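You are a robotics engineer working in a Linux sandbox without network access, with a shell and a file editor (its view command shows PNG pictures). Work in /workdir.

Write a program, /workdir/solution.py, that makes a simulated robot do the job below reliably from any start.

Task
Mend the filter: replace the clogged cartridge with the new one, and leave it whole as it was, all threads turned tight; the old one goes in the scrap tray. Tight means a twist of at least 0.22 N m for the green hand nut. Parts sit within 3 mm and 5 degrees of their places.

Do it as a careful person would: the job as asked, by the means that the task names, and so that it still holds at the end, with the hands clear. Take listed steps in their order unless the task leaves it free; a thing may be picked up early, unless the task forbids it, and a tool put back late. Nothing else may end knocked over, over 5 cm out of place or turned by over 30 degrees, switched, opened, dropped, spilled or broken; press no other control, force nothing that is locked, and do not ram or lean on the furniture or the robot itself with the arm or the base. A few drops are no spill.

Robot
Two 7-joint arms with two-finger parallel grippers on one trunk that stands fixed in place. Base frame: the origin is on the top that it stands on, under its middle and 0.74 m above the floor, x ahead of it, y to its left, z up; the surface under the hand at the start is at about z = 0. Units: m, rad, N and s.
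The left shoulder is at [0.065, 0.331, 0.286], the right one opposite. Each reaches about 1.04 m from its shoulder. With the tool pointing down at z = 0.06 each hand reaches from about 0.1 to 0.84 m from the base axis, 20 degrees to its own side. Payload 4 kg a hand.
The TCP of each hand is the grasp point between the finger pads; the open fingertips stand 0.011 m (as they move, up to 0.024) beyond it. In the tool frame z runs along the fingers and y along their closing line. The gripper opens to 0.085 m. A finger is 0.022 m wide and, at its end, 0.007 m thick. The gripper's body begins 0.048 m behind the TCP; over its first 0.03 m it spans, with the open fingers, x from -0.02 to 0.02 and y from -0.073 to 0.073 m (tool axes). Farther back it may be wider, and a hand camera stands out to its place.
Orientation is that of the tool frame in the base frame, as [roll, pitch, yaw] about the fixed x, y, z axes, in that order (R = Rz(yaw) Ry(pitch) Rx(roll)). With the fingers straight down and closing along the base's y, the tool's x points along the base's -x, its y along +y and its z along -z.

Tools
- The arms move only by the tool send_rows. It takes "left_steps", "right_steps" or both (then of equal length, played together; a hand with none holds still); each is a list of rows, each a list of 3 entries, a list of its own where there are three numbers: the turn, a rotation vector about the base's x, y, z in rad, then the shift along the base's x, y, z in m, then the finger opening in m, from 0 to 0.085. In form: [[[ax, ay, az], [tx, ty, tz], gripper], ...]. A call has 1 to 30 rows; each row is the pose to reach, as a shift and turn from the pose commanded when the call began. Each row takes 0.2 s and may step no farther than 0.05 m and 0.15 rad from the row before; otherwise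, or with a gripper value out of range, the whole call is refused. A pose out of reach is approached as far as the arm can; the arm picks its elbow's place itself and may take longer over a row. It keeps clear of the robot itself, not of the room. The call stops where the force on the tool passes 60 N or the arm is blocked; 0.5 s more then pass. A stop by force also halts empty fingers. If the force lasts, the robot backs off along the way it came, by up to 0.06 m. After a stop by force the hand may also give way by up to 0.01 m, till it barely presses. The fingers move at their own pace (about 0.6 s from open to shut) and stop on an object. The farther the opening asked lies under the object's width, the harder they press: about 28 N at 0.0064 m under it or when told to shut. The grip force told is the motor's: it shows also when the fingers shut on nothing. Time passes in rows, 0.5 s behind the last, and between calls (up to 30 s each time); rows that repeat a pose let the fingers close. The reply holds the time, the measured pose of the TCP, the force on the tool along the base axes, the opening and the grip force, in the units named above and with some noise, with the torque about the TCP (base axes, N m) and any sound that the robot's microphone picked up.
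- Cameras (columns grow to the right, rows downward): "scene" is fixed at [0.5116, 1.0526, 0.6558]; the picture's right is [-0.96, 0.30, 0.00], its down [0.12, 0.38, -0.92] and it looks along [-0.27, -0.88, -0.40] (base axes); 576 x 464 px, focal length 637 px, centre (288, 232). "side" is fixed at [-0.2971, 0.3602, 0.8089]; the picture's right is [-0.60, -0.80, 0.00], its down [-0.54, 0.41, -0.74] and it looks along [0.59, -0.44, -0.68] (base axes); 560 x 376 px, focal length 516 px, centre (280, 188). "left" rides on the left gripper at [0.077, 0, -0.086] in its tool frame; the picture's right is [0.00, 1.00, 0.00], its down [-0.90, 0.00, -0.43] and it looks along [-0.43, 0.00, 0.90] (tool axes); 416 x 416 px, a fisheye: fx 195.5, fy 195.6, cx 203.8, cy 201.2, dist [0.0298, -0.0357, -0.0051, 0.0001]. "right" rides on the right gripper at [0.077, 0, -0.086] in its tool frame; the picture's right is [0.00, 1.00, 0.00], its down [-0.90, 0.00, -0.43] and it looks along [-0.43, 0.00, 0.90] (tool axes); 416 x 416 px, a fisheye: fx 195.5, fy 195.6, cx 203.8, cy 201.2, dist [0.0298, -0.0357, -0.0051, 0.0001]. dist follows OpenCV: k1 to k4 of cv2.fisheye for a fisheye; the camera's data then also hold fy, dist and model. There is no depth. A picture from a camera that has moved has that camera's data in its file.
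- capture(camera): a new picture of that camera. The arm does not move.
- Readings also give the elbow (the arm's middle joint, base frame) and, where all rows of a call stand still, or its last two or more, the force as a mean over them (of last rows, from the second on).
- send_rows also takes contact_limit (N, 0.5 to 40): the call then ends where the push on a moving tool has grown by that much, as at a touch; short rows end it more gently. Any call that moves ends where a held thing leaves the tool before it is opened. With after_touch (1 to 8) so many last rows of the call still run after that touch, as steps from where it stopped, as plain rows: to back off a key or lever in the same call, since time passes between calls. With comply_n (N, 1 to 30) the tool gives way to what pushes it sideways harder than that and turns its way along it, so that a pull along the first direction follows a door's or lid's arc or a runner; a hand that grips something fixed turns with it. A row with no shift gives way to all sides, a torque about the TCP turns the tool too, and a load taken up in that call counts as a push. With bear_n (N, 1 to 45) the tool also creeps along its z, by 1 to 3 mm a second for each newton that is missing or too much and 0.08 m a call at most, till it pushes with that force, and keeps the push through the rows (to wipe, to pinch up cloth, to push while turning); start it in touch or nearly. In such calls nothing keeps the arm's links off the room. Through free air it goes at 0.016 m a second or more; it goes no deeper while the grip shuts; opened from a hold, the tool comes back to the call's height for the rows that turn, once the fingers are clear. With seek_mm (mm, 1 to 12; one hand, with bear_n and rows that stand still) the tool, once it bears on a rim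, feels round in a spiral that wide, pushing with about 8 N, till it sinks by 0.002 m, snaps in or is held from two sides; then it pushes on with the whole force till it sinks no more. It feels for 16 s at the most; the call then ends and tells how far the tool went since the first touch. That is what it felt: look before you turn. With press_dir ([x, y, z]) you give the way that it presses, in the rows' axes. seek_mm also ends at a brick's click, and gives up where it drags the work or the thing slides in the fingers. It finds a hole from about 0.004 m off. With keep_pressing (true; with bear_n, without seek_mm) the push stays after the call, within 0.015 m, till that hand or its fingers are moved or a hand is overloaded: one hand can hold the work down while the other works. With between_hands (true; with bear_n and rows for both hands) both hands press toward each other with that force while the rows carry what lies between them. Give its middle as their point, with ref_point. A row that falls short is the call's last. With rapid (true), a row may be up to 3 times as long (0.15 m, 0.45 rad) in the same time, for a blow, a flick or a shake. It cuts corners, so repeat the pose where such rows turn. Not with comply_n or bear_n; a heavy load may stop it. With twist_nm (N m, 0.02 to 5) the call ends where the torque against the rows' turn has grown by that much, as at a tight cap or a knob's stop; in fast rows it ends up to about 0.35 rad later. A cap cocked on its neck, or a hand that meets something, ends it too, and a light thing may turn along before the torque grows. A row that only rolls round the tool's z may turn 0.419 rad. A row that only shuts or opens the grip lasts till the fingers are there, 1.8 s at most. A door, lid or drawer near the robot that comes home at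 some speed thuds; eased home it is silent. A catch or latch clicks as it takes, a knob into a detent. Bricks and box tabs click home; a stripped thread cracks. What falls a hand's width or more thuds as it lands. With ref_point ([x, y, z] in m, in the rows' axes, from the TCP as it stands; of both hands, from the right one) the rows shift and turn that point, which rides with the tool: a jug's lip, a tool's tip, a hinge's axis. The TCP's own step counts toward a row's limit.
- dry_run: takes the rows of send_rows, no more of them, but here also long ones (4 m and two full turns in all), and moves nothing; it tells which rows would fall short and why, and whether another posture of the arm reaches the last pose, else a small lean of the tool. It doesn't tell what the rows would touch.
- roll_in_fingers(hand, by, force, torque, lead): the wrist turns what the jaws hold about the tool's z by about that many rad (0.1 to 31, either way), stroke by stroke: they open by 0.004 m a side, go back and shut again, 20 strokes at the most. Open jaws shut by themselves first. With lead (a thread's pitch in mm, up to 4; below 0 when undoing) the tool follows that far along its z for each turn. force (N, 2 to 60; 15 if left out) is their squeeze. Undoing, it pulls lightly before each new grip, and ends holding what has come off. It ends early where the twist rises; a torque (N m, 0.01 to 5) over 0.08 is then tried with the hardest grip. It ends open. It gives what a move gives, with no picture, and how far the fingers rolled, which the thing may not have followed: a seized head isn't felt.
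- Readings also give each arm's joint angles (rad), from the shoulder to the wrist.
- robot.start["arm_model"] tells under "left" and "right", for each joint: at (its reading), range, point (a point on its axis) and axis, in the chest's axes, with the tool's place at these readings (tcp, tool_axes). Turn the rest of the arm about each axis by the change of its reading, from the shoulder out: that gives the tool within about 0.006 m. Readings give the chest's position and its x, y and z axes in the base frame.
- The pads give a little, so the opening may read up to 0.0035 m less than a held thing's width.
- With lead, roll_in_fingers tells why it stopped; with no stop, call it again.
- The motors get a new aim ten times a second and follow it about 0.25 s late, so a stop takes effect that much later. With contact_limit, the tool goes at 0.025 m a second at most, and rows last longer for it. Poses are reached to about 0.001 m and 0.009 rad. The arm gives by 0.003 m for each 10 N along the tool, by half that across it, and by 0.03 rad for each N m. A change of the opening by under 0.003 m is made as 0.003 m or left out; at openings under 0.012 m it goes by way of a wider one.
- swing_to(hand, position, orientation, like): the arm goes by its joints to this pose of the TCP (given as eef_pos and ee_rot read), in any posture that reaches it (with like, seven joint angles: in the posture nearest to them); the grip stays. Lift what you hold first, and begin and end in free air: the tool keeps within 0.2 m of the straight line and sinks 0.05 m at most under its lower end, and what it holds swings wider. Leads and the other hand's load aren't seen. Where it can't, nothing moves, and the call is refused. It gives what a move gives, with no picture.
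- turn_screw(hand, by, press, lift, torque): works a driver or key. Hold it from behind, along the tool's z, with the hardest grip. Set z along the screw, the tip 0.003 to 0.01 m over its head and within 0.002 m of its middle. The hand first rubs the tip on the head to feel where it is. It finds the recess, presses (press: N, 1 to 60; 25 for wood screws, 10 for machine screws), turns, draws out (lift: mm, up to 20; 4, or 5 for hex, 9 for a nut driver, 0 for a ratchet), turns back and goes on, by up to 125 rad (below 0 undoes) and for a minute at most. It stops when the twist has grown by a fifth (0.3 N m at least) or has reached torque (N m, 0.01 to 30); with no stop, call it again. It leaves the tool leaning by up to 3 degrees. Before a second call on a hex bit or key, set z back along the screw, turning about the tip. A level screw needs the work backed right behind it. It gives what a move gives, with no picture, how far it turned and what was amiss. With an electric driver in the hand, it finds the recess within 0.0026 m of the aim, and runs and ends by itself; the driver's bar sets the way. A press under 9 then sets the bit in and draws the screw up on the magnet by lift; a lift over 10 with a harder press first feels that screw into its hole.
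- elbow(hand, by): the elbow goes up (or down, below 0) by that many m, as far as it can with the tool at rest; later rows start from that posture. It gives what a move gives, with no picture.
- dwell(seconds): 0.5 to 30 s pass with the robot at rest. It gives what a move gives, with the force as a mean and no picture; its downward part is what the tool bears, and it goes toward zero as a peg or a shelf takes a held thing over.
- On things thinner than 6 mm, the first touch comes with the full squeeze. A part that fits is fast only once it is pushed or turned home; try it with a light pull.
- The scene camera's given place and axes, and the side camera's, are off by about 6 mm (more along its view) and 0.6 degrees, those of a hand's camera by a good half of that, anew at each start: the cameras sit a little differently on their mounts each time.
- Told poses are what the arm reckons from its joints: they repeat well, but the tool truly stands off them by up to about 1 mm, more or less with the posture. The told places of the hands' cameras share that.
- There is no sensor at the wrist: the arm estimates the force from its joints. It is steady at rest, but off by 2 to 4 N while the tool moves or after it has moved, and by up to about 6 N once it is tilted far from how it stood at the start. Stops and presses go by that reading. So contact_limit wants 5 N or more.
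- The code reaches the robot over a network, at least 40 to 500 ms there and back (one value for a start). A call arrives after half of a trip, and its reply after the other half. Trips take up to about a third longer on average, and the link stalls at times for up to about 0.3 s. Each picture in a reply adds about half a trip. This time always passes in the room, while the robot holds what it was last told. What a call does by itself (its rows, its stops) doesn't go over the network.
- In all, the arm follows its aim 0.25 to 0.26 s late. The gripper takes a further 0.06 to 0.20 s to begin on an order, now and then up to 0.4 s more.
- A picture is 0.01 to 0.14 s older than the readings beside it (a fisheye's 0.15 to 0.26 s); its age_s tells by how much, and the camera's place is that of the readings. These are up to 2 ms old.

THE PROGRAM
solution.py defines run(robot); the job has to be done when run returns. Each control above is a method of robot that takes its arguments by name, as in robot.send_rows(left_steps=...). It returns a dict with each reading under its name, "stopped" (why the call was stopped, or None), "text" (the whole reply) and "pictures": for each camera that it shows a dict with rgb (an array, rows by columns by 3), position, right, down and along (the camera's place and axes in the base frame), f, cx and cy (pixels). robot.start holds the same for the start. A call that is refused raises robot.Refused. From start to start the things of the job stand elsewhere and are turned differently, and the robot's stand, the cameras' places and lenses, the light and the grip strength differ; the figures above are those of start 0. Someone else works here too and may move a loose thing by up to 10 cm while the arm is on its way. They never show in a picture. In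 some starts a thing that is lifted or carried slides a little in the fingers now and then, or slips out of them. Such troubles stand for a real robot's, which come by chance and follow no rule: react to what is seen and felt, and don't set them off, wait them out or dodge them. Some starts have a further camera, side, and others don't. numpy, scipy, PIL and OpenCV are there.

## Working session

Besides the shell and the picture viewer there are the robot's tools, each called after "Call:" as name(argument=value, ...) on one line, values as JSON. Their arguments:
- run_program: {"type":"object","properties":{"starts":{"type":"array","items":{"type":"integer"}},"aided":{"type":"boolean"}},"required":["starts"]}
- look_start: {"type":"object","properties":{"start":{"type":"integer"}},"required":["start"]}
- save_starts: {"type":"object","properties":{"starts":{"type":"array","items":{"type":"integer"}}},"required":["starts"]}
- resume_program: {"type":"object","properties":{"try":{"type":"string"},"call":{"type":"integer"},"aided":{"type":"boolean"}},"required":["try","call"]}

Start 0 reads:
clock: 0.0
left_eef_pos: [0.3099, 0.2142, 0.4033]
left_ee_rot: [-3.141, 0.0, -3.14]
left_ft_force: [0.0, 0.0, 0.0]
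left_torque: [0.0, 0.0, 0.0]
left_finger_gap: 0.0852
left_gripper_force: 0.2
left_joint angles: [1.464, -0.187, 0.841, 1.658, 0.138, 1.607, 2.513]
left_elbow: [0.0601, 0.4042, 0.7002]
right_eef_pos: [0.3716, -0.0593, 0.3331]
right_ee_rot: [-3.141, 0.002, -3.142]
right_ft_force: [0.0, 0.0, 0.0]
right_torque: [0.0, 0.0, 0.0]
right_finger_gap: 0.0852
right_gripper_force: 0.1
right_joint angles: [0.546, 0.257, -0.22, 1.484, 0.056, 1.407, 2.374]
right_elbow: [0.153, -0.28, 0.6931]
chest position: [0.0001, 0.0001, 0.2858]
chest axes: [[1.0, 0.0, 0.0], [0.0, 1.0, 0.0], [0.0, 0.0, 1.0]]
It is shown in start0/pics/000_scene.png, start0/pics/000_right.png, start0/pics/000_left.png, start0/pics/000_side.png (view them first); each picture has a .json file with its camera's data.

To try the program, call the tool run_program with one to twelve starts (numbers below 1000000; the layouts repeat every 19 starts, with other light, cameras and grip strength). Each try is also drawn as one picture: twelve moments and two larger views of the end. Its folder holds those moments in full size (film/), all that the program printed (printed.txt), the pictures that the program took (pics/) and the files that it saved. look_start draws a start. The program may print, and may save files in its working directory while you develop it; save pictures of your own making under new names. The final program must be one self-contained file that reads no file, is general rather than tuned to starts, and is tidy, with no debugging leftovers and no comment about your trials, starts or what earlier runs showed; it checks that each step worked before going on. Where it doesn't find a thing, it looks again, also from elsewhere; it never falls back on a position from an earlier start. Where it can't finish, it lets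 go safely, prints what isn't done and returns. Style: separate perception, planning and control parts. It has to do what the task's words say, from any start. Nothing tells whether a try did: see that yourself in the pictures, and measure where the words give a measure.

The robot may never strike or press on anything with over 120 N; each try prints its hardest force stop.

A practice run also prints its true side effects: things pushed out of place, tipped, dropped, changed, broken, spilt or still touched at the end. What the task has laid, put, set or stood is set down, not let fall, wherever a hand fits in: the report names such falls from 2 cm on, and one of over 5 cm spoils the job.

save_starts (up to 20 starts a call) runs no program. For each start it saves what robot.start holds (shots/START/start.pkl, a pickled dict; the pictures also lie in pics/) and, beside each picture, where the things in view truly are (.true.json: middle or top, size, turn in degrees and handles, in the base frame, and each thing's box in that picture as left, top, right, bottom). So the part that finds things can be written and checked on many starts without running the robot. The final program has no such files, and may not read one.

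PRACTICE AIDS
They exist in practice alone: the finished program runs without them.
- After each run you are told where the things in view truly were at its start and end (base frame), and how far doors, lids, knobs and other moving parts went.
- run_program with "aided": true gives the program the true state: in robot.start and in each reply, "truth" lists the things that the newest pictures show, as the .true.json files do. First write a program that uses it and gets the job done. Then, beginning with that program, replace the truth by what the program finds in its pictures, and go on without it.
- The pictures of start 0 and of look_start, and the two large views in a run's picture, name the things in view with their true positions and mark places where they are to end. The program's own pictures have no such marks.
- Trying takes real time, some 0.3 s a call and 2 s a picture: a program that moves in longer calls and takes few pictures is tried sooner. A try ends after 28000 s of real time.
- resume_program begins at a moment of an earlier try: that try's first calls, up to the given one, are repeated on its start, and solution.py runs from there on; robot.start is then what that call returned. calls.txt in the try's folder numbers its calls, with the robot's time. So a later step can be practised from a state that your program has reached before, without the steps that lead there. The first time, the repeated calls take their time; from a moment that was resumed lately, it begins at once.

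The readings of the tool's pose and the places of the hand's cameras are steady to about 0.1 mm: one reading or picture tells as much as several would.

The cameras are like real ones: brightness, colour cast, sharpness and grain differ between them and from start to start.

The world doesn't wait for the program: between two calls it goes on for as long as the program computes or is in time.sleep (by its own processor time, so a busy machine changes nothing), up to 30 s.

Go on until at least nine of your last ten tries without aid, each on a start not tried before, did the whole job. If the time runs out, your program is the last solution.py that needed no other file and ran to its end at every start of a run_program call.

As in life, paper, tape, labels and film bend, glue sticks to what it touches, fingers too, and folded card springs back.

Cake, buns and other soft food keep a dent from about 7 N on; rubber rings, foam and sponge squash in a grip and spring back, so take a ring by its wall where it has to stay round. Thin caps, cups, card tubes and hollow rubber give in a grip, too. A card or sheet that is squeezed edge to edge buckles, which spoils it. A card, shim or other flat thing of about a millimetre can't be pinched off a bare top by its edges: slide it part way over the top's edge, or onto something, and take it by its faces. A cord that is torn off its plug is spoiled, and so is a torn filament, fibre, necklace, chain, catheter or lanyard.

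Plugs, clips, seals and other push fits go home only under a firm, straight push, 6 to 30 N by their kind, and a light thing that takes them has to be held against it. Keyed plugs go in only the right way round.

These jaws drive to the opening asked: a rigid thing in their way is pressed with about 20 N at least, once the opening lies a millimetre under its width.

```bash
cd /workdir && ls -laR . | head -50 && cat start0/pics/*.json; nproc; free -g; python3 -c "import cv2, numpy, scipy; print(cv2.__version__, numpy.__version__, scipy.__version__)"
```

```text
.:
total 16
drwxr-xr-x  4 agent agent 4096 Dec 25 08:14 .
drwxr-xr-x 22 root  root  4096 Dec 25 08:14 ..
drwxr-xr-x  2 agent agent 4096 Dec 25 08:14 pics
drwxr-xr-x  3 agent agent 4096 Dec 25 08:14 start0

./pics:
total 8
drwxr-xr-x 2 agent agent 4096 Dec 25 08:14 .
drwxr-xr-x 4 agent agent 4096 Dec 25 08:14 ..

./start0:
total 12
drwxr-xr-x 3 agent agent 4096 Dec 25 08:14 .
drwxr-xr-x 4 agent agent 4096 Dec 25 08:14 ..
drwxr-xr-x 2 agent agent 4096 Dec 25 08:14 pics

./start0/pics:
total 1248
drwxr-xr-x 2 agent agent   4096 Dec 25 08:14 .
drwxr-xr-x 3 agent agent   4096 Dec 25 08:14 ..
-rw-r--r-- 1 agent agent    272 Jan  1  1970 000_left.json
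-rw-r--r-- 1 agent agent 228991 Jan  1  1970 000_left.png
-rw-r--r-- 1 agent agent    267 Jan  1  1970 000_right.json
-rw-r--r-- 1 agent agent 260205 Jan  1  1970 000_right.png
-rw-r--r-- 1 agent agent    198 Jan  1  1970 000_scene.json
-rw-r--r-- 1 agent agent 377346 Jan  1  1970 000_scene.png
-rw-r--r-- 1 agent agent    200 Jan  1  1970 000_side.json
-rw-r--r-- 1 agent agent 380792 Jan  1  1970 000_side.png
{"position": [0.2332, 0.2143, 0.4898], "right": [-0.0027, 1.0, -0.0002], "down": [0.9035, 0.0025, 0.4285], "along": [0.4285, 0.001, -0.9035], "f": 195.5, "cx": 203.8, "cy": 201.2, "fy": 195.6, "dist": [0.0298, -0.0357, -0.0051, 0.0001], "model": "fisheye", "age_s": 0.187}{"position": [0.2947, -0.0593, 0.419], "right": [-0.0009, 1.0, 0.0003], "down": [0.9028, 0.0007, 0.43], "along": [0.43, 0.0006, -0.9028], "f": 195.5, "cx": 203.8, "cy": 201.2, "fy": 195.6, "dist": [0.0298, -0.0357, -0.0051, 0.0001], "model": "fisheye", "age_s": 0.19}{"position": [0.5116, 1.0526, 0.6558], "right": [-0.9551, 0.2963, 0.0], "down": [0.1185, 0.3822, -0.9165], "along": [-0.2715, -0.8753, -0.4001], "f": 637.4, "cx": 288.0, "cy": 232.0, "age_s": 0.105}{"position": [-0.2971, 0.3602, 0.8089], "right": [-0.6009, -0.7994, 0.0], "down": [-0.5406, 0.4063, -0.7367], "along": [0.5889, -0.4426, -0.6763], "f": 516.5, "cx": 280.0, "cy": 188.0, "age_s": 0.112}2
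               total        used        free      shared  buff/cache   available
Mem:               3           0           3           0           0           3
Swap:              0           0           0
4.12.0 2.3.5 1.16.1
```

View /workdir/start0/pics/000_scene.png

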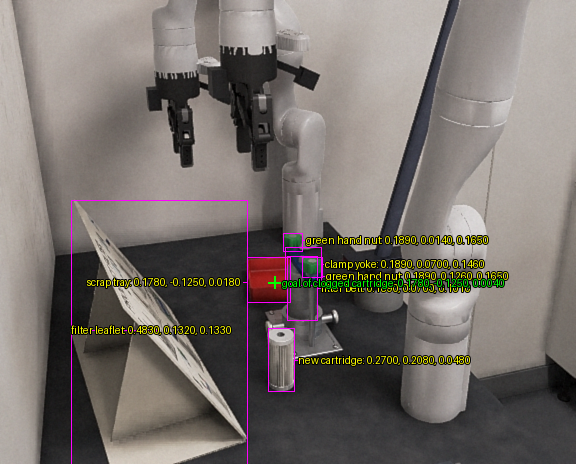

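View /workdir/start0/pics/000_right.png

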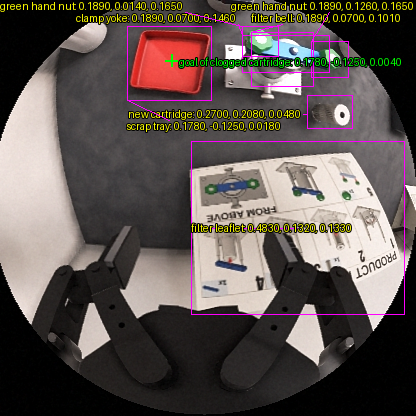

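View /workdir/start0/pics/000_left.png

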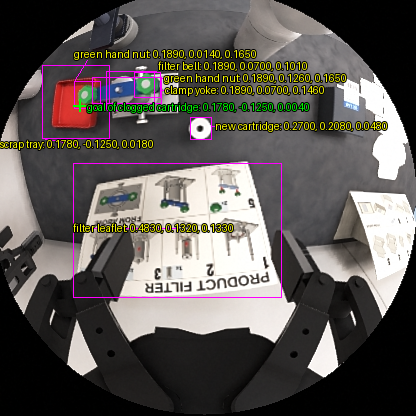

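View /workdir/start0/pics/000_side.png

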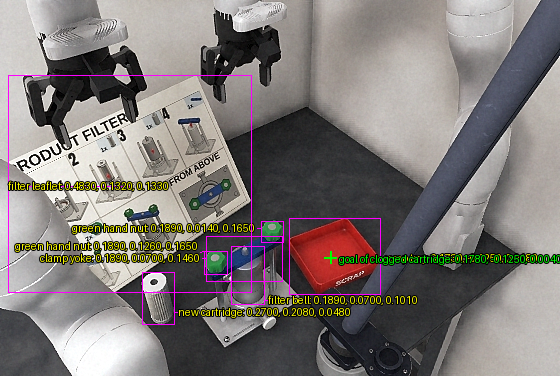

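Call:
save_starts(starts=[0,1,2,3,4,5,6,7,8,9,10,11,12,13,14,15,16,17,18])

```text
shots/0: start.pkl, pics/000_scene.true.json, pics/000_right.true.json, pics/000_left.true.json, pics/000_side.true.json
shots/1: start.pkl, pics/000_scene.true.json, pics/000_right.true.json, pics/000_left.true.json, pics/000_side.true.json
shots/2: start.pkl, pics/000_scene.true.json, pics/000_right.true.json, pics/000_left.true.json, pics/000_side.true.json
shots/3: start.pkl, pics/000_scene.true.json, pics/000_right.true.json, pics/000_left.true.json, pics/000_side.true.json
shots/4: start.pkl, pics/000_scene.true.json, pics/000_right.true.json, pics/000_left.true.json, pics/000_side.true.json
shots/5: start.pkl, pics/000_scene.true.json, pics/000_right.true.json, pics/000_left.true.json, pics/000_side.true.json
shots/6: start.pkl, pics/000_scene.true.json, pics/000_right.true.json, pics/000_left.true.json, pics/000_side.true.json
shots/7: start.pkl, pics/000_scene.true.json, pics/000_right.true.json, pics/000_left.true.json, pics/000_side.true.json
shots/8: start.pkl, pics/000_scene.true.json, pics/000_right.true.json, pics/000_left.true.json, pics/000_side.true.json
shots/9: start.pkl, pics/000_scene.true.json, pics/000_right.true.json, pics/000_left.true.json, pics/000_side.true.json
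shots/10: start.pkl, pics/000_scene.true.json, pics/000_right.true.json, pics/000_left.true.json, pics/000_side.true.json
shots/11: start.pkl, pics/000_scene.true.json, pics/000_right.true.json, pics/000_left.true.json, pics/000_side.true.json
shots/12: start.pkl, pics/000_scene.true.json, pics/000_right.true.json, pics/000_left.true.json, pics/000_side.true.json
shots/13: start.pkl, pics/000_scene.true.json, pics/000_right.true.json, pics/000_left.true.json, pics/000_side.true.json
shots/14: start.pkl, pics/000_scene.true.json, pics/000_right.true.json, pics/000_left.true.json, pics/000_side.true.json
shots/15: start.pkl, pics/000_scene.true.json, pics/000_right.true.json, pics/000_left.true.json, pics/000_side.true.json
shots/16: start.pkl, pics/000_scene.true.json, pics/000_right.true.json, pics/000_left.true.json, pics/000_side.true.json
shots/17: start.pkl, pics/000_scene.true.json, pics/000_right.true.json, pics/000_left.true.json, pics/000_side.true.json
shots/18: start.pkl, pics/000_scene.true.json, pics/000_right.true.json, pics/000_left.true.json, pics/000_side.true.json
```

```bash
cd /workdir && ls shots/0/pics; cat shots/0/pics/000_scene.true.json; echo; python3 -c "
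import pickle
d=pickle.load(open('shots/0/start.pkl','rb'))
for k,v in d.items():
    if k=='pictures':
        for c,p in v.items(): print(c,{a:(b if a!='rgb' else b.shape) for a,b in p.items()})
    else: print(k,':',v)
"
```

```text
000_left.json
000_left.png
000_left.true.json
000_right.json
000_right.png
000_right.true.json
000_scene.json
000_scene.png
000_scene.true.json
000_side.json
000_side.png
000_side.true.json
{"time_s": 0.0, "things": [{"name": "new cartridge", "centre": [0.27, 0.208, 0.048], "size": [0.042, 0.04, 0.096], "yaw": 124.0, "tilt": 0, "foot_top_z": [0.0, 0.096], "box": [268, 328, 294, 391]}, {"name": "filter bell", "centre": [0.189, 0.07, 0.101], "size": [0.056, 0.055, 0.121], "yaw": -90.0, "tilt": 0, "foot_top_z": [0.04, 0.161], "box": [287, 256, 317, 320]}, {"name": "clamp yoke", "centre": [0.189, 0.07, 0.146], "size": [0.14, 0.026, 0.012], "yaw": -90.0, "tilt": 0, "foot_top_z": [0.14, 0.152], "box": [285, 247, 321, 285]}, {"name": "green hand nut", "centre": [0.189, 0.126, 0.165], "size": [0.035, 0.031, 0.026], "yaw": -90.0, "tilt": 0, "foot_top_z": [0.152, 0.178], "box": [302, 257, 322, 277]}, {"name": "green hand nut", "centre": [0.189, 0.014, 0.165], "size": [0.035, 0.031, 0.026], "yaw": -90.0, "tilt": 0, "foot_top_z": [0.152, 0.178], "box": [283, 233, 302, 251]}, {"name": "scrap tray", "top": [0.178, -0.125, 0.004], "size": [0.132, 0.122], "yaw": 79.0}, {"name": "filter leaflet", "centre": [0.483, 0.132, 0.133], "size": [0.42, 0.193, 0.265], "yaw": -82.0, "tilt": 0, "foot_top_z": [0.0, 0.265], "box": [71, 200, 247, 464]}, {"name": "scrap tray", "centre": [0.178, -0.125, 0.018], "size": [0.14, 0.13, 0.035], "yaw": -101.0, "tilt": 0, "foot_top_z": [0.0, 0.035], "box": [247, 257, 290, 302]}]}
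stopped : None
text : clock: 0.0
left_eef_pos: [0.3099, 0.2142, 0.4033]
left_ee_rot: [-3.141, 0.0, -3.14]
left_ft_force: [0.0, 0.0, 0.0]
left_torque: [0.0, 0.0, 0.0]
left_finger_gap: 0.0852
left_gripper_force: 0.2
left_joint angles: [1.464, -0.187, 0.841, 1.658, 0.138, 1.607, 2.513]
left_elbow: [0.0601, 0.4042, 0.7002]
right_eef_pos: [0.3716, -0.0593, 0.3331]
right_ee_rot: [-3.141, 0.002, -3.142]
right_ft_force: [0.0, 0.0, 0.0]
right_torque: [0.0, 0.0, 0.0]
right_finger_gap: 0.0852
right_gripper_force: 0.1
right_joint angles: [0.546, 0.257, -0.22, 1.484, 0.056, 1.407, 2.374]
right_elbow: [0.153, -0.28, 0.6931]
chest position: [0.0001, 0.0001, 0.2858]
chest axes: [[1.0, 0.0, 0.0], [0.0, 1.0, 0.0], [0.0, 0.0, 1.0]]
clock : 0.0
left_eef_pos : [0.3099, 0.2142, 0.4033]
left_ee_rot : [-3.141, 0.0, -3.14]
left_ft_force : [0.0, 0.0, 0.0]
left_torque : [0.0, 0.0, 0.0]
left_finger_gap : 0.0852
left_gripper_force : 0.2
left_joint angles : [1.464, -0.187, 0.841, 1.658, 0.138, 1.607, 2.513]
left_elbow : [0.0601, 0.4042, 0.7002]
right_eef_pos : [0.3716, -0.0593, 0.3331]
right_ee_rot : [-3.141, 0.002, -3.142]
right_ft_force : [0.0, 0.0, 0.0]
right_torque : [0.0, 0.0, 0.0]
right_finger_gap : 0.0852
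right_gripper_force : 0.1
right_joint angles : [0.546, 0.257, -0.22, 1.484, 0.056, 1.407, 2.374]
right_elbow : [0.153, -0.28, 0.6931]
chest position : [0.0001, 0.0001, 0.2858]
chest axes : [[1.0, 0.0, 0.0], [0.0, 1.0, 0.0], [0.0, 0.0, 1.0]]
scene {'position': array([0.5116, 1.0526, 0.6558]), 'right': array([-0.9551,  0.2963,  0.    ]), 'down': array([ 0.1185,  0.3822, -0.9165]), 'along': array([-0.2715, -0.8753, -0.4001]), 'f': 637.4, 'cx': 288.0, 'cy': 232.0, 'age_s': 0.105, 'rgb': (464, 576, 3)}
right {'position': array([ 0.2947, -0.0593,  0.419 ]), 'right': array([-9.e-04,  1.e+00,  3.e-04]), 'down': array([9.028e-01, 7.000e-04, 4.300e-01]), 'along': array([ 4.300e-01,  6.000e-04, -9.028e-01]), 'f': 195.5, 'cx': 203.8, 'cy': 201.2, 'fy': 195.6, 'dist': array([ 0.0298, -0.0357, -0.0051,  0.0001]), 'model': 'fisheye', 'age_s': 0.19, 'rgb': (416, 416, 3)}
left {'position': array([0.2332, 0.2143, 0.4898]), 'right': array([-2.7e-03,  1.0e+00, -2.0e-04]), 'down': array([0.9035, 0.0025, 0.4285]), 'along': array([ 0.4285,  0.001 , -0.9035]), 'f': 195.5, 'cx': 203.8, 'cy': 201.2, 'fy': 195.6, 'dist': array([ 0.0298, -0.0357, -0.0051,  0.0001]), 'model': 'fisheye', 'age_s': 0.187, 'rgb': (416, 416, 3)}
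side {'position': array([-0.2971,  0.3602,  0.8089]), 'right': array([-0.6009, -0.7994,  0.    ]), 'down': array([-0.5406,  0.4063, -0.7367]), 'along': array([ 0.5889, -0.4426, -0.6763]), 'f': 516.5, 'cx': 280.0, 'cy': 188.0, 'age_s': 0.112, 'rgb': (376, 560, 3)}
arm_model : {'left': {'at': [1.46451, -0.18605, 0.84107, 1.65859, 0.13823, 1.60815, 2.51275], 'range': [[-3.05433, 3.05433], [-2.19911, 2.19911], [-3.05433, 3.05433], [0.03491, 2.53073], [-3.05433, 3.05433], [-2.04204, 2.04204], [-3.05433, 3.05433]], 'point': [[0.06, 0.33, -0.1283], [0.0653, 0.3306, 0.0], [0.0676, 0.3699, 0.2068], [0.0597, 0.4035, 0.4144], [0.2246, 0.2762, 0.423], [0.3103, 0.214, 0.4268], [0.3101, 0.2139, 0.2594]], 'axis': [[0.0, 0.0, -1.0], [0.9943, 0.1062, 0.0], [-0.0196, 0.1839, 0.9827], [0.5852, 0.7991, -0.1379], [0.8093, -0.5863, 0.0368], [0.5867, 0.8098, -0.0001], [-0.0005, 0.0002, -1.0]], 'slides': [False, False, False, False, False, False, False], 'tcp': [0.31, 0.2139, 0.1173], 'tool_axes': [[-1.0, -0.0019, 0.0005], [-0.0019, 1.0, 0.0002], [-0.0005, 0.0002, -1.0]]}, 'right': {'at': [0.54646, 0.25604, -0.21974, 1.48388, 0.0562, 1.40621, 2.3733], 'range': [[-3.05433, 3.05433], [-2.19911, 2.19911], [-3.05433, 3.05433], [0.03491, 2.53073], [-3.05433, 3.05433], [-2.04204, 2.04204], [-3.05433, 3.05433]], 'point': [[0.06, -0.33, -0.1283], [0.0628, -0.3346, 0.0], [0.1116, -0.3123, 0.2036], [0.1528, -0.28, 0.4074], [0.2963, -0.1325, 0.3739], [0.3713, -0.0597, 0.3568], [0.3714, -0.0594, 0.1893]], 'axis': [[0.0, 0.0, 1.0], [-0.5197, 0.8543, 0.0], [-0.2164, -0.1317, -0.9674], [-0.6874, 0.7242, 0.0552], [-0.7095, -0.6858, 0.1623], [-0.695, 0.719, -0.0003], [-0.0013, -0.0009, 1.0]], 'slides': [False, False, False, False, False, False, False], 'tcp': [0.3716, -0.0593, 0.0473], 'tool_axes': [[-1.0, -0.0001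, -0.0013], [-0.0001, 1.0, 0.0009], [0.0013, 0.0009, -1.0]]}}
```

```bash
cd /workdir && python3 -c "
import json,glob,pickle
for s in range(19):
    th={}
    for f in glob.glob(f'shots/{s}/pics/*.true.json'):
        j=json.load(open(f))
        j=j if isinstance(j,list) else j.get('things',j)
        for t in j:
            th[(t['name'],tuple(t.get('middle',t.get('top'))))]=t
    d=pickle.load(open(f'shots/{s}/start.pkl','rb'))
    print('---',s,list(d['pictures']),d['left_eef_pos'],d['right_eef_pos'],d.get('chest position'))
    for k,t in sorted(th.items()):
        print('   ',{a:b for a,b in t.items() if a!='box'})
"
```

```text
Traceback (most recent call last):
  File "<string>", line 9, in <module>
    th[(t['name'],tuple(t.get('middle',t.get('top'))))]=t
                  ~~~~~^^^^^^^^^^^^^^^^^^^^^^^^^^^^^^
TypeError: 'NoneType' object is not iterable
```

```bash
cd /workdir && cat > show_truth.py <<'E'
import json,glob,pickle,sys
for s in map(int,sys.argv[1:]):
    th={}
    for f in glob.glob(f'shots/{s}/pics/*.true.json'):
        j=json.load(open(f))['things']
        for t in j:
            th[(t['name'],tuple(t.get('centre',t.get('top'))))]=t
    d=pickle.load(open(f'shots/{s}/start.pkl','rb'))
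    print('---',s,list(d['pictures']),d['left_eef_pos'],d['right_eef_pos'],d.get('chest position'),d['pictures']['scene']['position'])
    for k,t in sorted(th.items()):
        if 'top' in t: continue
        print('   ',t['name'],t['centre'],t['size'],t['yaw'],t['foot_top_z'], {a:b for a,b in t.items() if a not in('box','name','centre','size','yaw','foot_top_z','tilt')} or '')
E
python3 show_truth.py $(seq 0 18)
```

```text
--- 0 ['scene', 'right', 'left', 'side'] [0.3099, 0.2142, 0.4033] [0.3716, -0.0593, 0.3331] [0.0001, 0.0001, 0.2858] [0.5116 1.0526 0.6558]
    clamp yoke [0.189, 0.07, 0.146] [0.14, 0.026, 0.012] -90.0 [0.14, 0.152] 
    filter bell [0.189, 0.07, 0.101] [0.056, 0.055, 0.121] -90.0 [0.04, 0.161] 
    filter leaflet [0.483, 0.132, 0.133] [0.42, 0.193, 0.265] -82.0 [0.0, 0.265] 
    green hand nut [0.189, 0.014, 0.165] [0.035, 0.031, 0.026] -90.0 [0.152, 0.178] 
    green hand nut [0.189, 0.126, 0.165] [0.035, 0.031, 0.026] -90.0 [0.152, 0.178] 
    new cartridge [0.27, 0.208, 0.048] [0.042, 0.04, 0.096] 124.0 [0.0, 0.096] 
    scrap tray [0.178, -0.125, 0.018] [0.14, 0.13, 0.035] -101.0 [0.0, 0.035] 
--- 1 ['scene', 'right', 'left', 'side'] [0.4263, 0.3376, 0.3632] [0.3705, -0.0671, 0.4134] [0.0001, -0.0002, 0.2858] [0.3069 0.848  0.5174]
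    clamp yoke [0.189, 0.07, 0.146] [0.14, 0.026, 0.012] -90.0 [0.14, 0.152] 
    filter bell [0.189, 0.07, 0.101] [0.056, 0.055, 0.121] -90.0 [0.04, 0.161] 
    filter leaflet [0.462, 0.175, 0.133] [0.42, 0.193, 0.265] -84.0 [0.0, 0.265] 
    green hand nut [0.189, 0.014, 0.165] [0.035, 0.031, 0.026] -90.0 [0.152, 0.178] 
    green hand nut [0.189, 0.126, 0.165] [0.035, 0.031, 0.026] -90.0 [0.152, 0.178] 
    new cartridge [0.27, 0.219, 0.048] [0.042, 0.04, 0.096] 87.0 [0.0, 0.096] 
--- 2 ['scene', 'right', 'left', 'side'] [0.305, 0.2203, 0.3997] [0.3618, -0.1039, 0.4339] [0.0001, 0.0001, 0.2856] [0.4158 0.8679 0.5478]
    clamp yoke [0.139, 0.02, 0.146] [0.14, 0.026, 0.012] -90.0 [0.14, 0.152] 
    filter bell [0.139, 0.02, 0.101] [0.056, 0.055, 0.121] -90.0 [0.04, 0.161] 
    filter leaflet [0.428, 0.256, 0.133] [0.42, 0.193, 0.265] -86.0 [0.0, 0.265] 
    green hand nut [0.139, -0.036, 0.165] [0.035, 0.031, 0.026] -90.0 [0.152, 0.178] 
    green hand nut [0.139, 0.076, 0.165] [0.035, 0.031, 0.026] -90.0 [0.152, 0.178] 
    new cartridge [0.228, 0.16, 0.048] [0.042, 0.04, 0.096] -36.0 [0.0, 0.096] 
    scrap tray [0.269, -0.095, 0.018] [0.14, 0.13, 0.035] -91.0 [0.0, 0.035] 
--- 3 ['scene', 'right', 'left', 'side'] [0.3674, 0.081, 0.3329] [0.4059, -0.2157, 0.3943] [-0.0001, -0.0001, 0.2856] [0.5195 0.8336 0.5054]
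    clamp yoke [0.189, -0.03, 0.146] [0.14, 0.026, 0.012] -90.0 [0.14, 0.152] 
    filter bell [0.189, -0.03, 0.101] [0.056, 0.055, 0.121] -90.0 [0.04, 0.161] 
    filter leaflet [0.472, 0.207, 0.133] [0.42, 0.193, 0.265] -87.0 [0.0, 0.265] 
    green hand nut [0.189, -0.086, 0.165] [0.035, 0.031, 0.026] -90.0 [0.152, 0.178] 
    green hand nut [0.189, 0.026, 0.165] [0.035, 0.031, 0.026] -90.0 [0.152, 0.178] 
    new cartridge [0.284, 0.1, 0.048] [0.042, 0.04, 0.096] 138.0 [0.0, 0.096] 
    scrap tray [0.34, -0.118, 0.018] [0.14, 0.13, 0.035] -123.0 [0.0, 0.035] 
--- 4 ['scene', 'right', 'left', 'side'] [0.3391, 0.1624, 0.4407] [0.3468, -0.146, 0.4521] [0.0001, -0.0, 0.2859] [0.442  1.1537 0.5366]
    clamp yoke [0.189, 0.02, 0.146] [0.14, 0.026, 0.012] -90.0 [0.14, 0.152] 
    filter bell [0.189, 0.02, 0.101] [0.056, 0.055, 0.121] -90.0 [0.04, 0.161] 
    filter leaflet [0.421, 0.179, 0.133] [0.42, 0.193, 0.265] -88.0 [0.0, 0.265] 
    green hand nut [0.189, -0.036, 0.165] [0.035, 0.031, 0.026] -90.0 [0.152, 0.178] 
    green hand nut [0.189, 0.076, 0.165] [0.035, 0.031, 0.026] -90.0 [0.152, 0.178] 
    new cartridge [0.089, 0.076, 0.048] [0.042, 0.04, 0.096] 141.0 [0.0, 0.096] 
--- 5 ['scene', 'right', 'left', 'side'] [0.3698, 0.0686, 0.4171] [0.3762, -0.2644, 0.3676] [0.0001, 0.0001, 0.286] [-0.4849  0.5883  0.5058]
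    clamp yoke [0.189, -0.03, 0.146] [0.14, 0.026, 0.012] -90.0 [0.14, 0.152] 
    filter bell [0.189, -0.03, 0.101] [0.056, 0.055, 0.121] -90.0 [0.04, 0.161] 
    filter leaflet [0.424, 0.252, 0.133] [0.42, 0.193, 0.265] -87.0 [0.0, 0.265] 
    green hand nut [0.189, -0.086, 0.165] [0.035, 0.031, 0.026] -90.0 [0.152, 0.178] 
    green hand nut [0.189, 0.026, 0.165] [0.035, 0.031, 0.026] -90.0 [0.152, 0.178] 
    new cartridge [0.192, 0.224, 0.048] [0.042, 0.04, 0.096] -124.0 [0.0, 0.096] 
    scrap tray [0.211, -0.273, 0.018] [0.14, 0.13, 0.035] -93.0 [0.0, 0.035] 
--- 6 ['scene', 'right', 'left', 'side'] [0.5055, 0.4013, 0.3644] [0.4583, -0.0297, 0.3666] [-0.0, 0.0001, 0.2859] [0.0928 0.9399 0.4542]
    clamp yoke [0.189, 0.07, 0.146] [0.14, 0.026, 0.012] -90.0 [0.14, 0.152] 
    filter bell [0.189, 0.07, 0.101] [0.056, 0.055, 0.121] -90.0 [0.04, 0.161] 
    filter leaflet [0.522, 0.199, 0.133] [0.42, 0.193, 0.265] -94.0 [0.0, 0.265] 
    green hand nut [0.189, 0.014, 0.165] [0.035, 0.031, 0.026] -90.0 [0.152, 0.178] 
    green hand nut [0.189, 0.126, 0.165] [0.035, 0.031, 0.026] -90.0 [0.152, 0.178] 
    new cartridge [0.321, 0.136, 0.048] [0.042, 0.04, 0.096] 69.0 [0.0, 0.096] 
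    scrap tray [0.206, -0.124, 0.018] [0.14, 0.13, 0.035] -83.0 [0.0, 0.035] 
--- 7 ['scene', 'right', 'left', 'side'] [0.3623, 0.1001, 0.4323] [0.3922, -0.2394, 0.3535] [-0.0001, 0.0002, 0.2858] [0.3267 0.8289 0.5767]
    clamp yoke [0.189, -0.03, 0.146] [0.14, 0.026, 0.012] -90.0 [0.14, 0.152] 
    filter bell [0.189, -0.03, 0.101] [0.056, 0.055, 0.121] -90.0 [0.04, 0.161] 
    filter leaflet [0.46, 0.198, 0.133] [0.42, 0.193, 0.265] -98.0 [0.0, 0.265] 
    green hand nut [0.189, -0.086, 0.165] [0.035, 0.031, 0.026] -90.0 [0.152, 0.178] 
    green hand nut [0.189, 0.026, 0.165] [0.035, 0.031, 0.026] -90.0 [0.152, 0.178] 
    new cartridge [0.186, 0.186, 0.048] [0.042, 0.04, 0.096] -166.0 [0.0, 0.096] 
    scrap tray [0.211, -0.225, 0.018] [0.14, 0.13, 0.035] -112.0 [0.0, 0.035] 
--- 8 ['scene', 'right', 'left', 'side'] [0.4602, -0.0001, 0.4207] [0.3825, -0.4965, 0.3744] [-0.0, 0.0, 0.2858] [ 0.8356 -1.1698  0.427 ]
    clamp yoke [0.111, -0.07, 0.146] [0.14, 0.026, 0.012] 90.0 [0.14, 0.152] 
    filter bell [0.111, -0.07, 0.101] [0.056, 0.055, 0.121] 90.0 [0.04, 0.161] 
    green hand nut [0.111, -0.126, 0.165] [0.035, 0.031, 0.026] 90.0 [0.152, 0.178] 
    green hand nut [0.111, -0.014, 0.165] [0.035, 0.031, 0.026] 90.0 [0.152, 0.178] 
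    label [0.155, -0.575, 0.075] [0.055, 0.075, 0.0] 90.0 [0.075, 0.076] 
    label feeder [0.11, -0.575, 0.038] [0.12, 0.118, 0.075] 90.0 [0.0, 0.075] 
    new cartridge [0.157, -0.246, 0.048] [0.042, 0.04, 0.096] 153.0 [0.0, 0.096] 
--- 9 ['scene', 'right', 'left', 'side'] [0.2818, 0.2494, 0.4308] [0.4591, -0.0271, 0.4061] [-0.0002, -0.0002, 0.2859] [-0.5041  0.5681  0.395 ]
    clamp yoke [0.189, 0.07, 0.146] [0.14, 0.026, 0.012] -90.0 [0.14, 0.152] 
    filter bell [0.189, 0.07, 0.101] [0.056, 0.055, 0.121] -90.0 [0.04, 0.161] 
    filter leaflet [0.456, 0.218, 0.133] [0.42, 0.193, 0.265] -78.0 [0.0, 0.265] 
    green hand nut [0.189, 0.014, 0.165] [0.035, 0.031, 0.026] -90.0 [0.152, 0.178] 
    green hand nut [0.189, 0.126, 0.165] [0.035, 0.031, 0.026] -90.0 [0.152, 0.178] 
    new cartridge [0.162, 0.231, 0.048] [0.042, 0.04, 0.096] 64.0 [0.0, 0.096] 
    scrap tray [0.331, -0.134, 0.018] [0.14, 0.13, 0.035] -68.0 [0.0, 0.035] 
--- 10 ['scene', 'right', 'left', 'side'] [0.3137, 0.2076, 0.3935] [0.3658, -0.0867, 0.3677] [-0.0, -0.0001, 0.2858] [-0.4472  0.5564  0.5767]
    clamp yoke [0.189, 0.02, 0.146] [0.14, 0.026, 0.012] -90.0 [0.14, 0.152] 
    filter bell [0.189, 0.02, 0.101] [0.056, 0.055, 0.121] -90.0 [0.04, 0.161] 
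    filter leaflet [0.473, 0.18, 0.133] [0.42, 0.193, 0.265] -85.0 [0.0, 0.265] 
    green hand nut [0.189, -0.036, 0.165] [0.035, 0.031, 0.026] -90.0 [0.152, 0.178] 
    green hand nut [0.189, 0.076, 0.165] [0.035, 0.031, 0.026] -90.0 [0.152, 0.178] 
    new cartridge [0.213, 0.279, 0.048] [0.042, 0.04, 0.096] 68.0 [0.0, 0.096] 
    scrap tray [0.334, -0.144, 0.018] [0.14, 0.13, 0.035] -95.0 [0.0, 0.035] 
--- 11 ['scene', 'right', 'left', 'side'] [0.3529, 0.1303, 0.3999] [0.3322, -0.1764, 0.4431] [-0.0001, 0.0001, 0.2858] [-0.5151  0.5537  0.3807]
    clamp yoke [0.139, 0.02, 0.146] [0.14, 0.026, 0.012] -90.0 [0.14, 0.152] 
    filter bell [0.139, 0.02, 0.101] [0.056, 0.055, 0.121] -90.0 [0.04, 0.161] 
    filter leaflet [0.39, 0.119, 0.133] [0.42, 0.193, 0.265] -87.0 [0.0, 0.265] 
    green hand nut [0.139, -0.036, 0.165] [0.035, 0.031, 0.026] -90.0 [0.152, 0.178] 
    green hand nut [0.139, 0.076, 0.165] [0.035, 0.031, 0.026] -90.0 [0.152, 0.178] 
    new cartridge [0.224, -0.007, 0.048] [0.042, 0.04, 0.096] 88.0 [0.0, 0.096] 
--- 12 ['scene', 'right', 'left', 'side'] [0.313, 0.2087, 0.4248] [0.3688, -0.0707, 0.3334] [0.0001, 0.0, 0.2856] [-0.3701  0.7818  0.5008]
    clamp yoke [0.139, 0.02, 0.146] [0.14, 0.026, 0.012] -90.0 [0.14, 0.152] 
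    filter bell [0.139, 0.02, 0.101] [0.056, 0.055, 0.121] -90.0 [0.04, 0.161] 
    filter leaflet [0.393, 0.262, 0.133] [0.42, 0.193, 0.265] -85.0 [0.0, 0.265] 
    green hand nut [0.139, -0.036, 0.165] [0.035, 0.031, 0.026] -90.0 [0.152, 0.178] 
    green hand nut [0.139, 0.076, 0.165] [0.035, 0.031, 0.026] -90.0 [0.152, 0.178] 
    new cartridge [0.133, 0.182, 0.048] [0.042, 0.04, 0.096] 174.0 [0.0, 0.096] 
--- 13 ['scene', 'right', 'left', 'side'] [0.3691, 0.2741, 0.3597] [0.4556, -0.0618, 0.4022] [0.0001, 0.0, 0.2858] [0.2768 0.9328 0.4816]
    clamp yoke [0.189, 0.07, 0.146] [0.14, 0.026, 0.012] -90.0 [0.14, 0.152] 
    filter bell [0.189, 0.07, 0.101] [0.056, 0.055, 0.121] -90.0 [0.04, 0.161] 
    filter leaflet [0.422, 0.21, 0.133] [0.42, 0.193, 0.265] -100.0 [0.0, 0.265] 
    green hand nut [0.189, 0.014, 0.165] [0.035, 0.031, 0.026] -90.0 [0.152, 0.178] 
    green hand nut [0.189, 0.126, 0.165] [0.035, 0.031, 0.026] -90.0 [0.152, 0.178] 
    new cartridge [0.077, 0.153, 0.048] [0.042, 0.04, 0.096] -16.0 [0.0, 0.096] 
    scrap tray [0.328, -0.13, 0.018] [0.14, 0.13, 0.035] -86.0 [0.0, 0.035] 
--- 14 ['scene', 'right', 'left', 'side'] [0.3002, 0.2268, 0.4062] [0.3719, -0.0592, 0.4415] [0.0001, -0.0002, 0.2857] [-1.3348  0.7306  0.5304]
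    clamp yoke [0.189, 0.07, 0.146] [0.14, 0.026, 0.012] -90.0 [0.14, 0.152] 
    filter bell [0.189, 0.07, 0.101] [0.056, 0.055, 0.121] -90.0 [0.04, 0.161] 
    filter leaflet [0.393, 0.228, 0.133] [0.42, 0.193, 0.265] -71.0 [0.0, 0.265] 
    green hand nut [0.189, 0.014, 0.165] [0.035, 0.031, 0.026] -90.0 [0.152, 0.178] 
    green hand nut [0.189, 0.126, 0.165] [0.035, 0.031, 0.026] -90.0 [0.152, 0.178] 
    new cartridge [0.057, 0.237, 0.048] [0.042, 0.04, 0.096] 146.0 [0.0, 0.096] 
--- 15 ['scene', 'right', 'left', 'side'] [0.3615, 0.1037, 0.4431] [0.3257, -0.1882, 0.4263] [-0.0, 0.0001, 0.2858] [0.496  0.7322 0.4935]
    clamp yoke [0.189, -0.03, 0.146] [0.14, 0.026, 0.012] -90.0 [0.14, 0.152] 
    filter bell [0.189, -0.03, 0.101] [0.056, 0.055, 0.121] -90.0 [0.04, 0.161] 
    filter leaflet [0.437, 0.134, 0.133] [0.42, 0.193, 0.265] -82.0 [0.0, 0.265] 
    green hand nut [0.189, -0.086, 0.165] [0.035, 0.031, 0.026] -90.0 [0.152, 0.178] 
    green hand nut [0.189, 0.026, 0.165] [0.035, 0.031, 0.026] -90.0 [0.152, 0.178] 
    new cartridge [0.218, 0.196, 0.048] [0.042, 0.04, 0.096] -93.0 [0.0, 0.096] 
    scrap tray [0.294, -0.255, 0.018] [0.14, 0.13, 0.035] -92.0 [0.0, 0.035] 
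--- 16 ['scene', 'right', 'left', 'side'] [0.3751, 0.3931, 0.4139] [0.4598, -0.0102, 0.3604] [-0.0, 0.0001, 0.2858] [-0.086   0.1067  1.1029]
    clamp yoke [0.189, 0.07, 0.146] [0.14, 0.026, 0.012] -90.0 [0.14, 0.152] 
    filter bell [0.189, 0.07, 0.101] [0.056, 0.055, 0.121] -90.0 [0.04, 0.161] 
    filter leaflet [0.485, 0.19, 0.133] [0.42, 0.193, 0.265] -102.0 [0.0, 0.265] 
    green hand nut [0.189, 0.014, 0.165] [0.035, 0.031, 0.026] -90.0 [0.152, 0.178] 
    green hand nut [0.189, 0.126, 0.165] [0.035, 0.031, 0.026] -90.0 [0.152, 0.178] 
    label [0.145, 0.575, 0.075] [0.055, 0.075, 0.0] -90.0 [0.075, 0.076] 
    new cartridge [0.039, 0.185, 0.048] [0.042, 0.04, 0.096] 7.0 [0.0, 0.096] 
--- 17 ['scene', 'right', 'left', 'side'] [0.3749, -0.0321, 0.4627] [0.3513, -0.4142, 0.4449] [0.0, 0.0001, 0.2858] [ 0.6144 -0.8054  0.5372]
    clamp yoke [0.111, -0.07, 0.146] [0.14, 0.026, 0.012] 90.0 [0.14, 0.152] 
    filter bell [0.111, -0.07, 0.101] [0.056, 0.055, 0.121] 90.0 [0.04, 0.161] 
    green hand nut [0.111, -0.126, 0.165] [0.035, 0.031, 0.026] 90.0 [0.152, 0.178] 
    green hand nut [0.111, -0.014, 0.165] [0.035, 0.031, 0.026] 90.0 [0.152, 0.178] 
    label [0.155, -0.575, 0.075] [0.055, 0.075, 0.0] 90.0 [0.075, 0.076] 
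    new cartridge [0.135, -0.212, 0.048] [0.042, 0.04, 0.096] 41.0 [0.0, 0.096] 
--- 18 ['scene', 'right', 'left', 'side'] [0.4365, 0.1449, 0.3568] [0.3786, -0.2614, 0.369] [0.0001, 0.0, 0.2859] [0.3277 0.8022 0.5379]
    clamp yoke [0.189, -0.03, 0.146] [0.14, 0.026, 0.012] -90.0 [0.14, 0.152] 
    filter bell [0.189, -0.03, 0.101] [0.056, 0.055, 0.121] -90.0 [0.04, 0.161] 
    filter leaflet [0.431, 0.127, 0.133] [0.42, 0.193, 0.265] -93.0 [0.0, 0.265] 
    green hand nut [0.189, -0.086, 0.165] [0.035, 0.031, 0.026] -90.0 [0.152, 0.178] 
    green hand nut [0.189, 0.026, 0.165] [0.035, 0.031, 0.026] -90.0 [0.152, 0.178] 
    new cartridge [0.156, 0.149, 0.048] [0.042, 0.04, 0.096] 70.0 [0.0, 0.096] 
    scrap tray [0.335, -0.237, 0.018] [0.14, 0.13, 0.035] -87.0 [0.0, 0.035] 
```

```bash
cd /workdir && mkdir -p v && cat > montage.py <<'E'
import pickle,numpy as np,cv2,sys
def mont(starts,out):
    rows=[]
    for s in starts:
        d=pickle.load(open(f'shots/{s}/start.pkl','rb'))
        ims=[]
        for c in ['scene','side','left','right']:
            if c in d['pictures']:
                im=d['pictures'][c]['rgb']
            else: im=np.zeros((416,416,3),np.uint8)
            h=400; im=cv2.resize(im,(int(im.shape[1]*h/im.shape[0]),h),interpolation=cv2.INTER_AREA).copy()
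            cv2.putText(im,f'{s} {c}',(5,20),0,0.6,(255,255,0),2)
            ims.append(im)
        rows.append(np.hstack(ims))
    W=max(r.shape[1] for r in rows)
    rows=[np.pad(r,((0,0),(0,W-r.shape[1]),(0,0))) for r in rows]
    cv2.imwrite(out,np.vstack(rows)[:,:,::-1])
mont(list(map(int,sys.argv[2:])),sys.argv[1])
E
python3 montage.py v/m0.png 0 1 2 3; python3 montage.py v/m1.png 4 5 6 7; python3 montage.py v/m2.png 8 9 10 11;python3 montage.py v/m3.png 12 13 14 15; python3 montage.py v/m4.png 16 17 18
```

```text
(no output)
```

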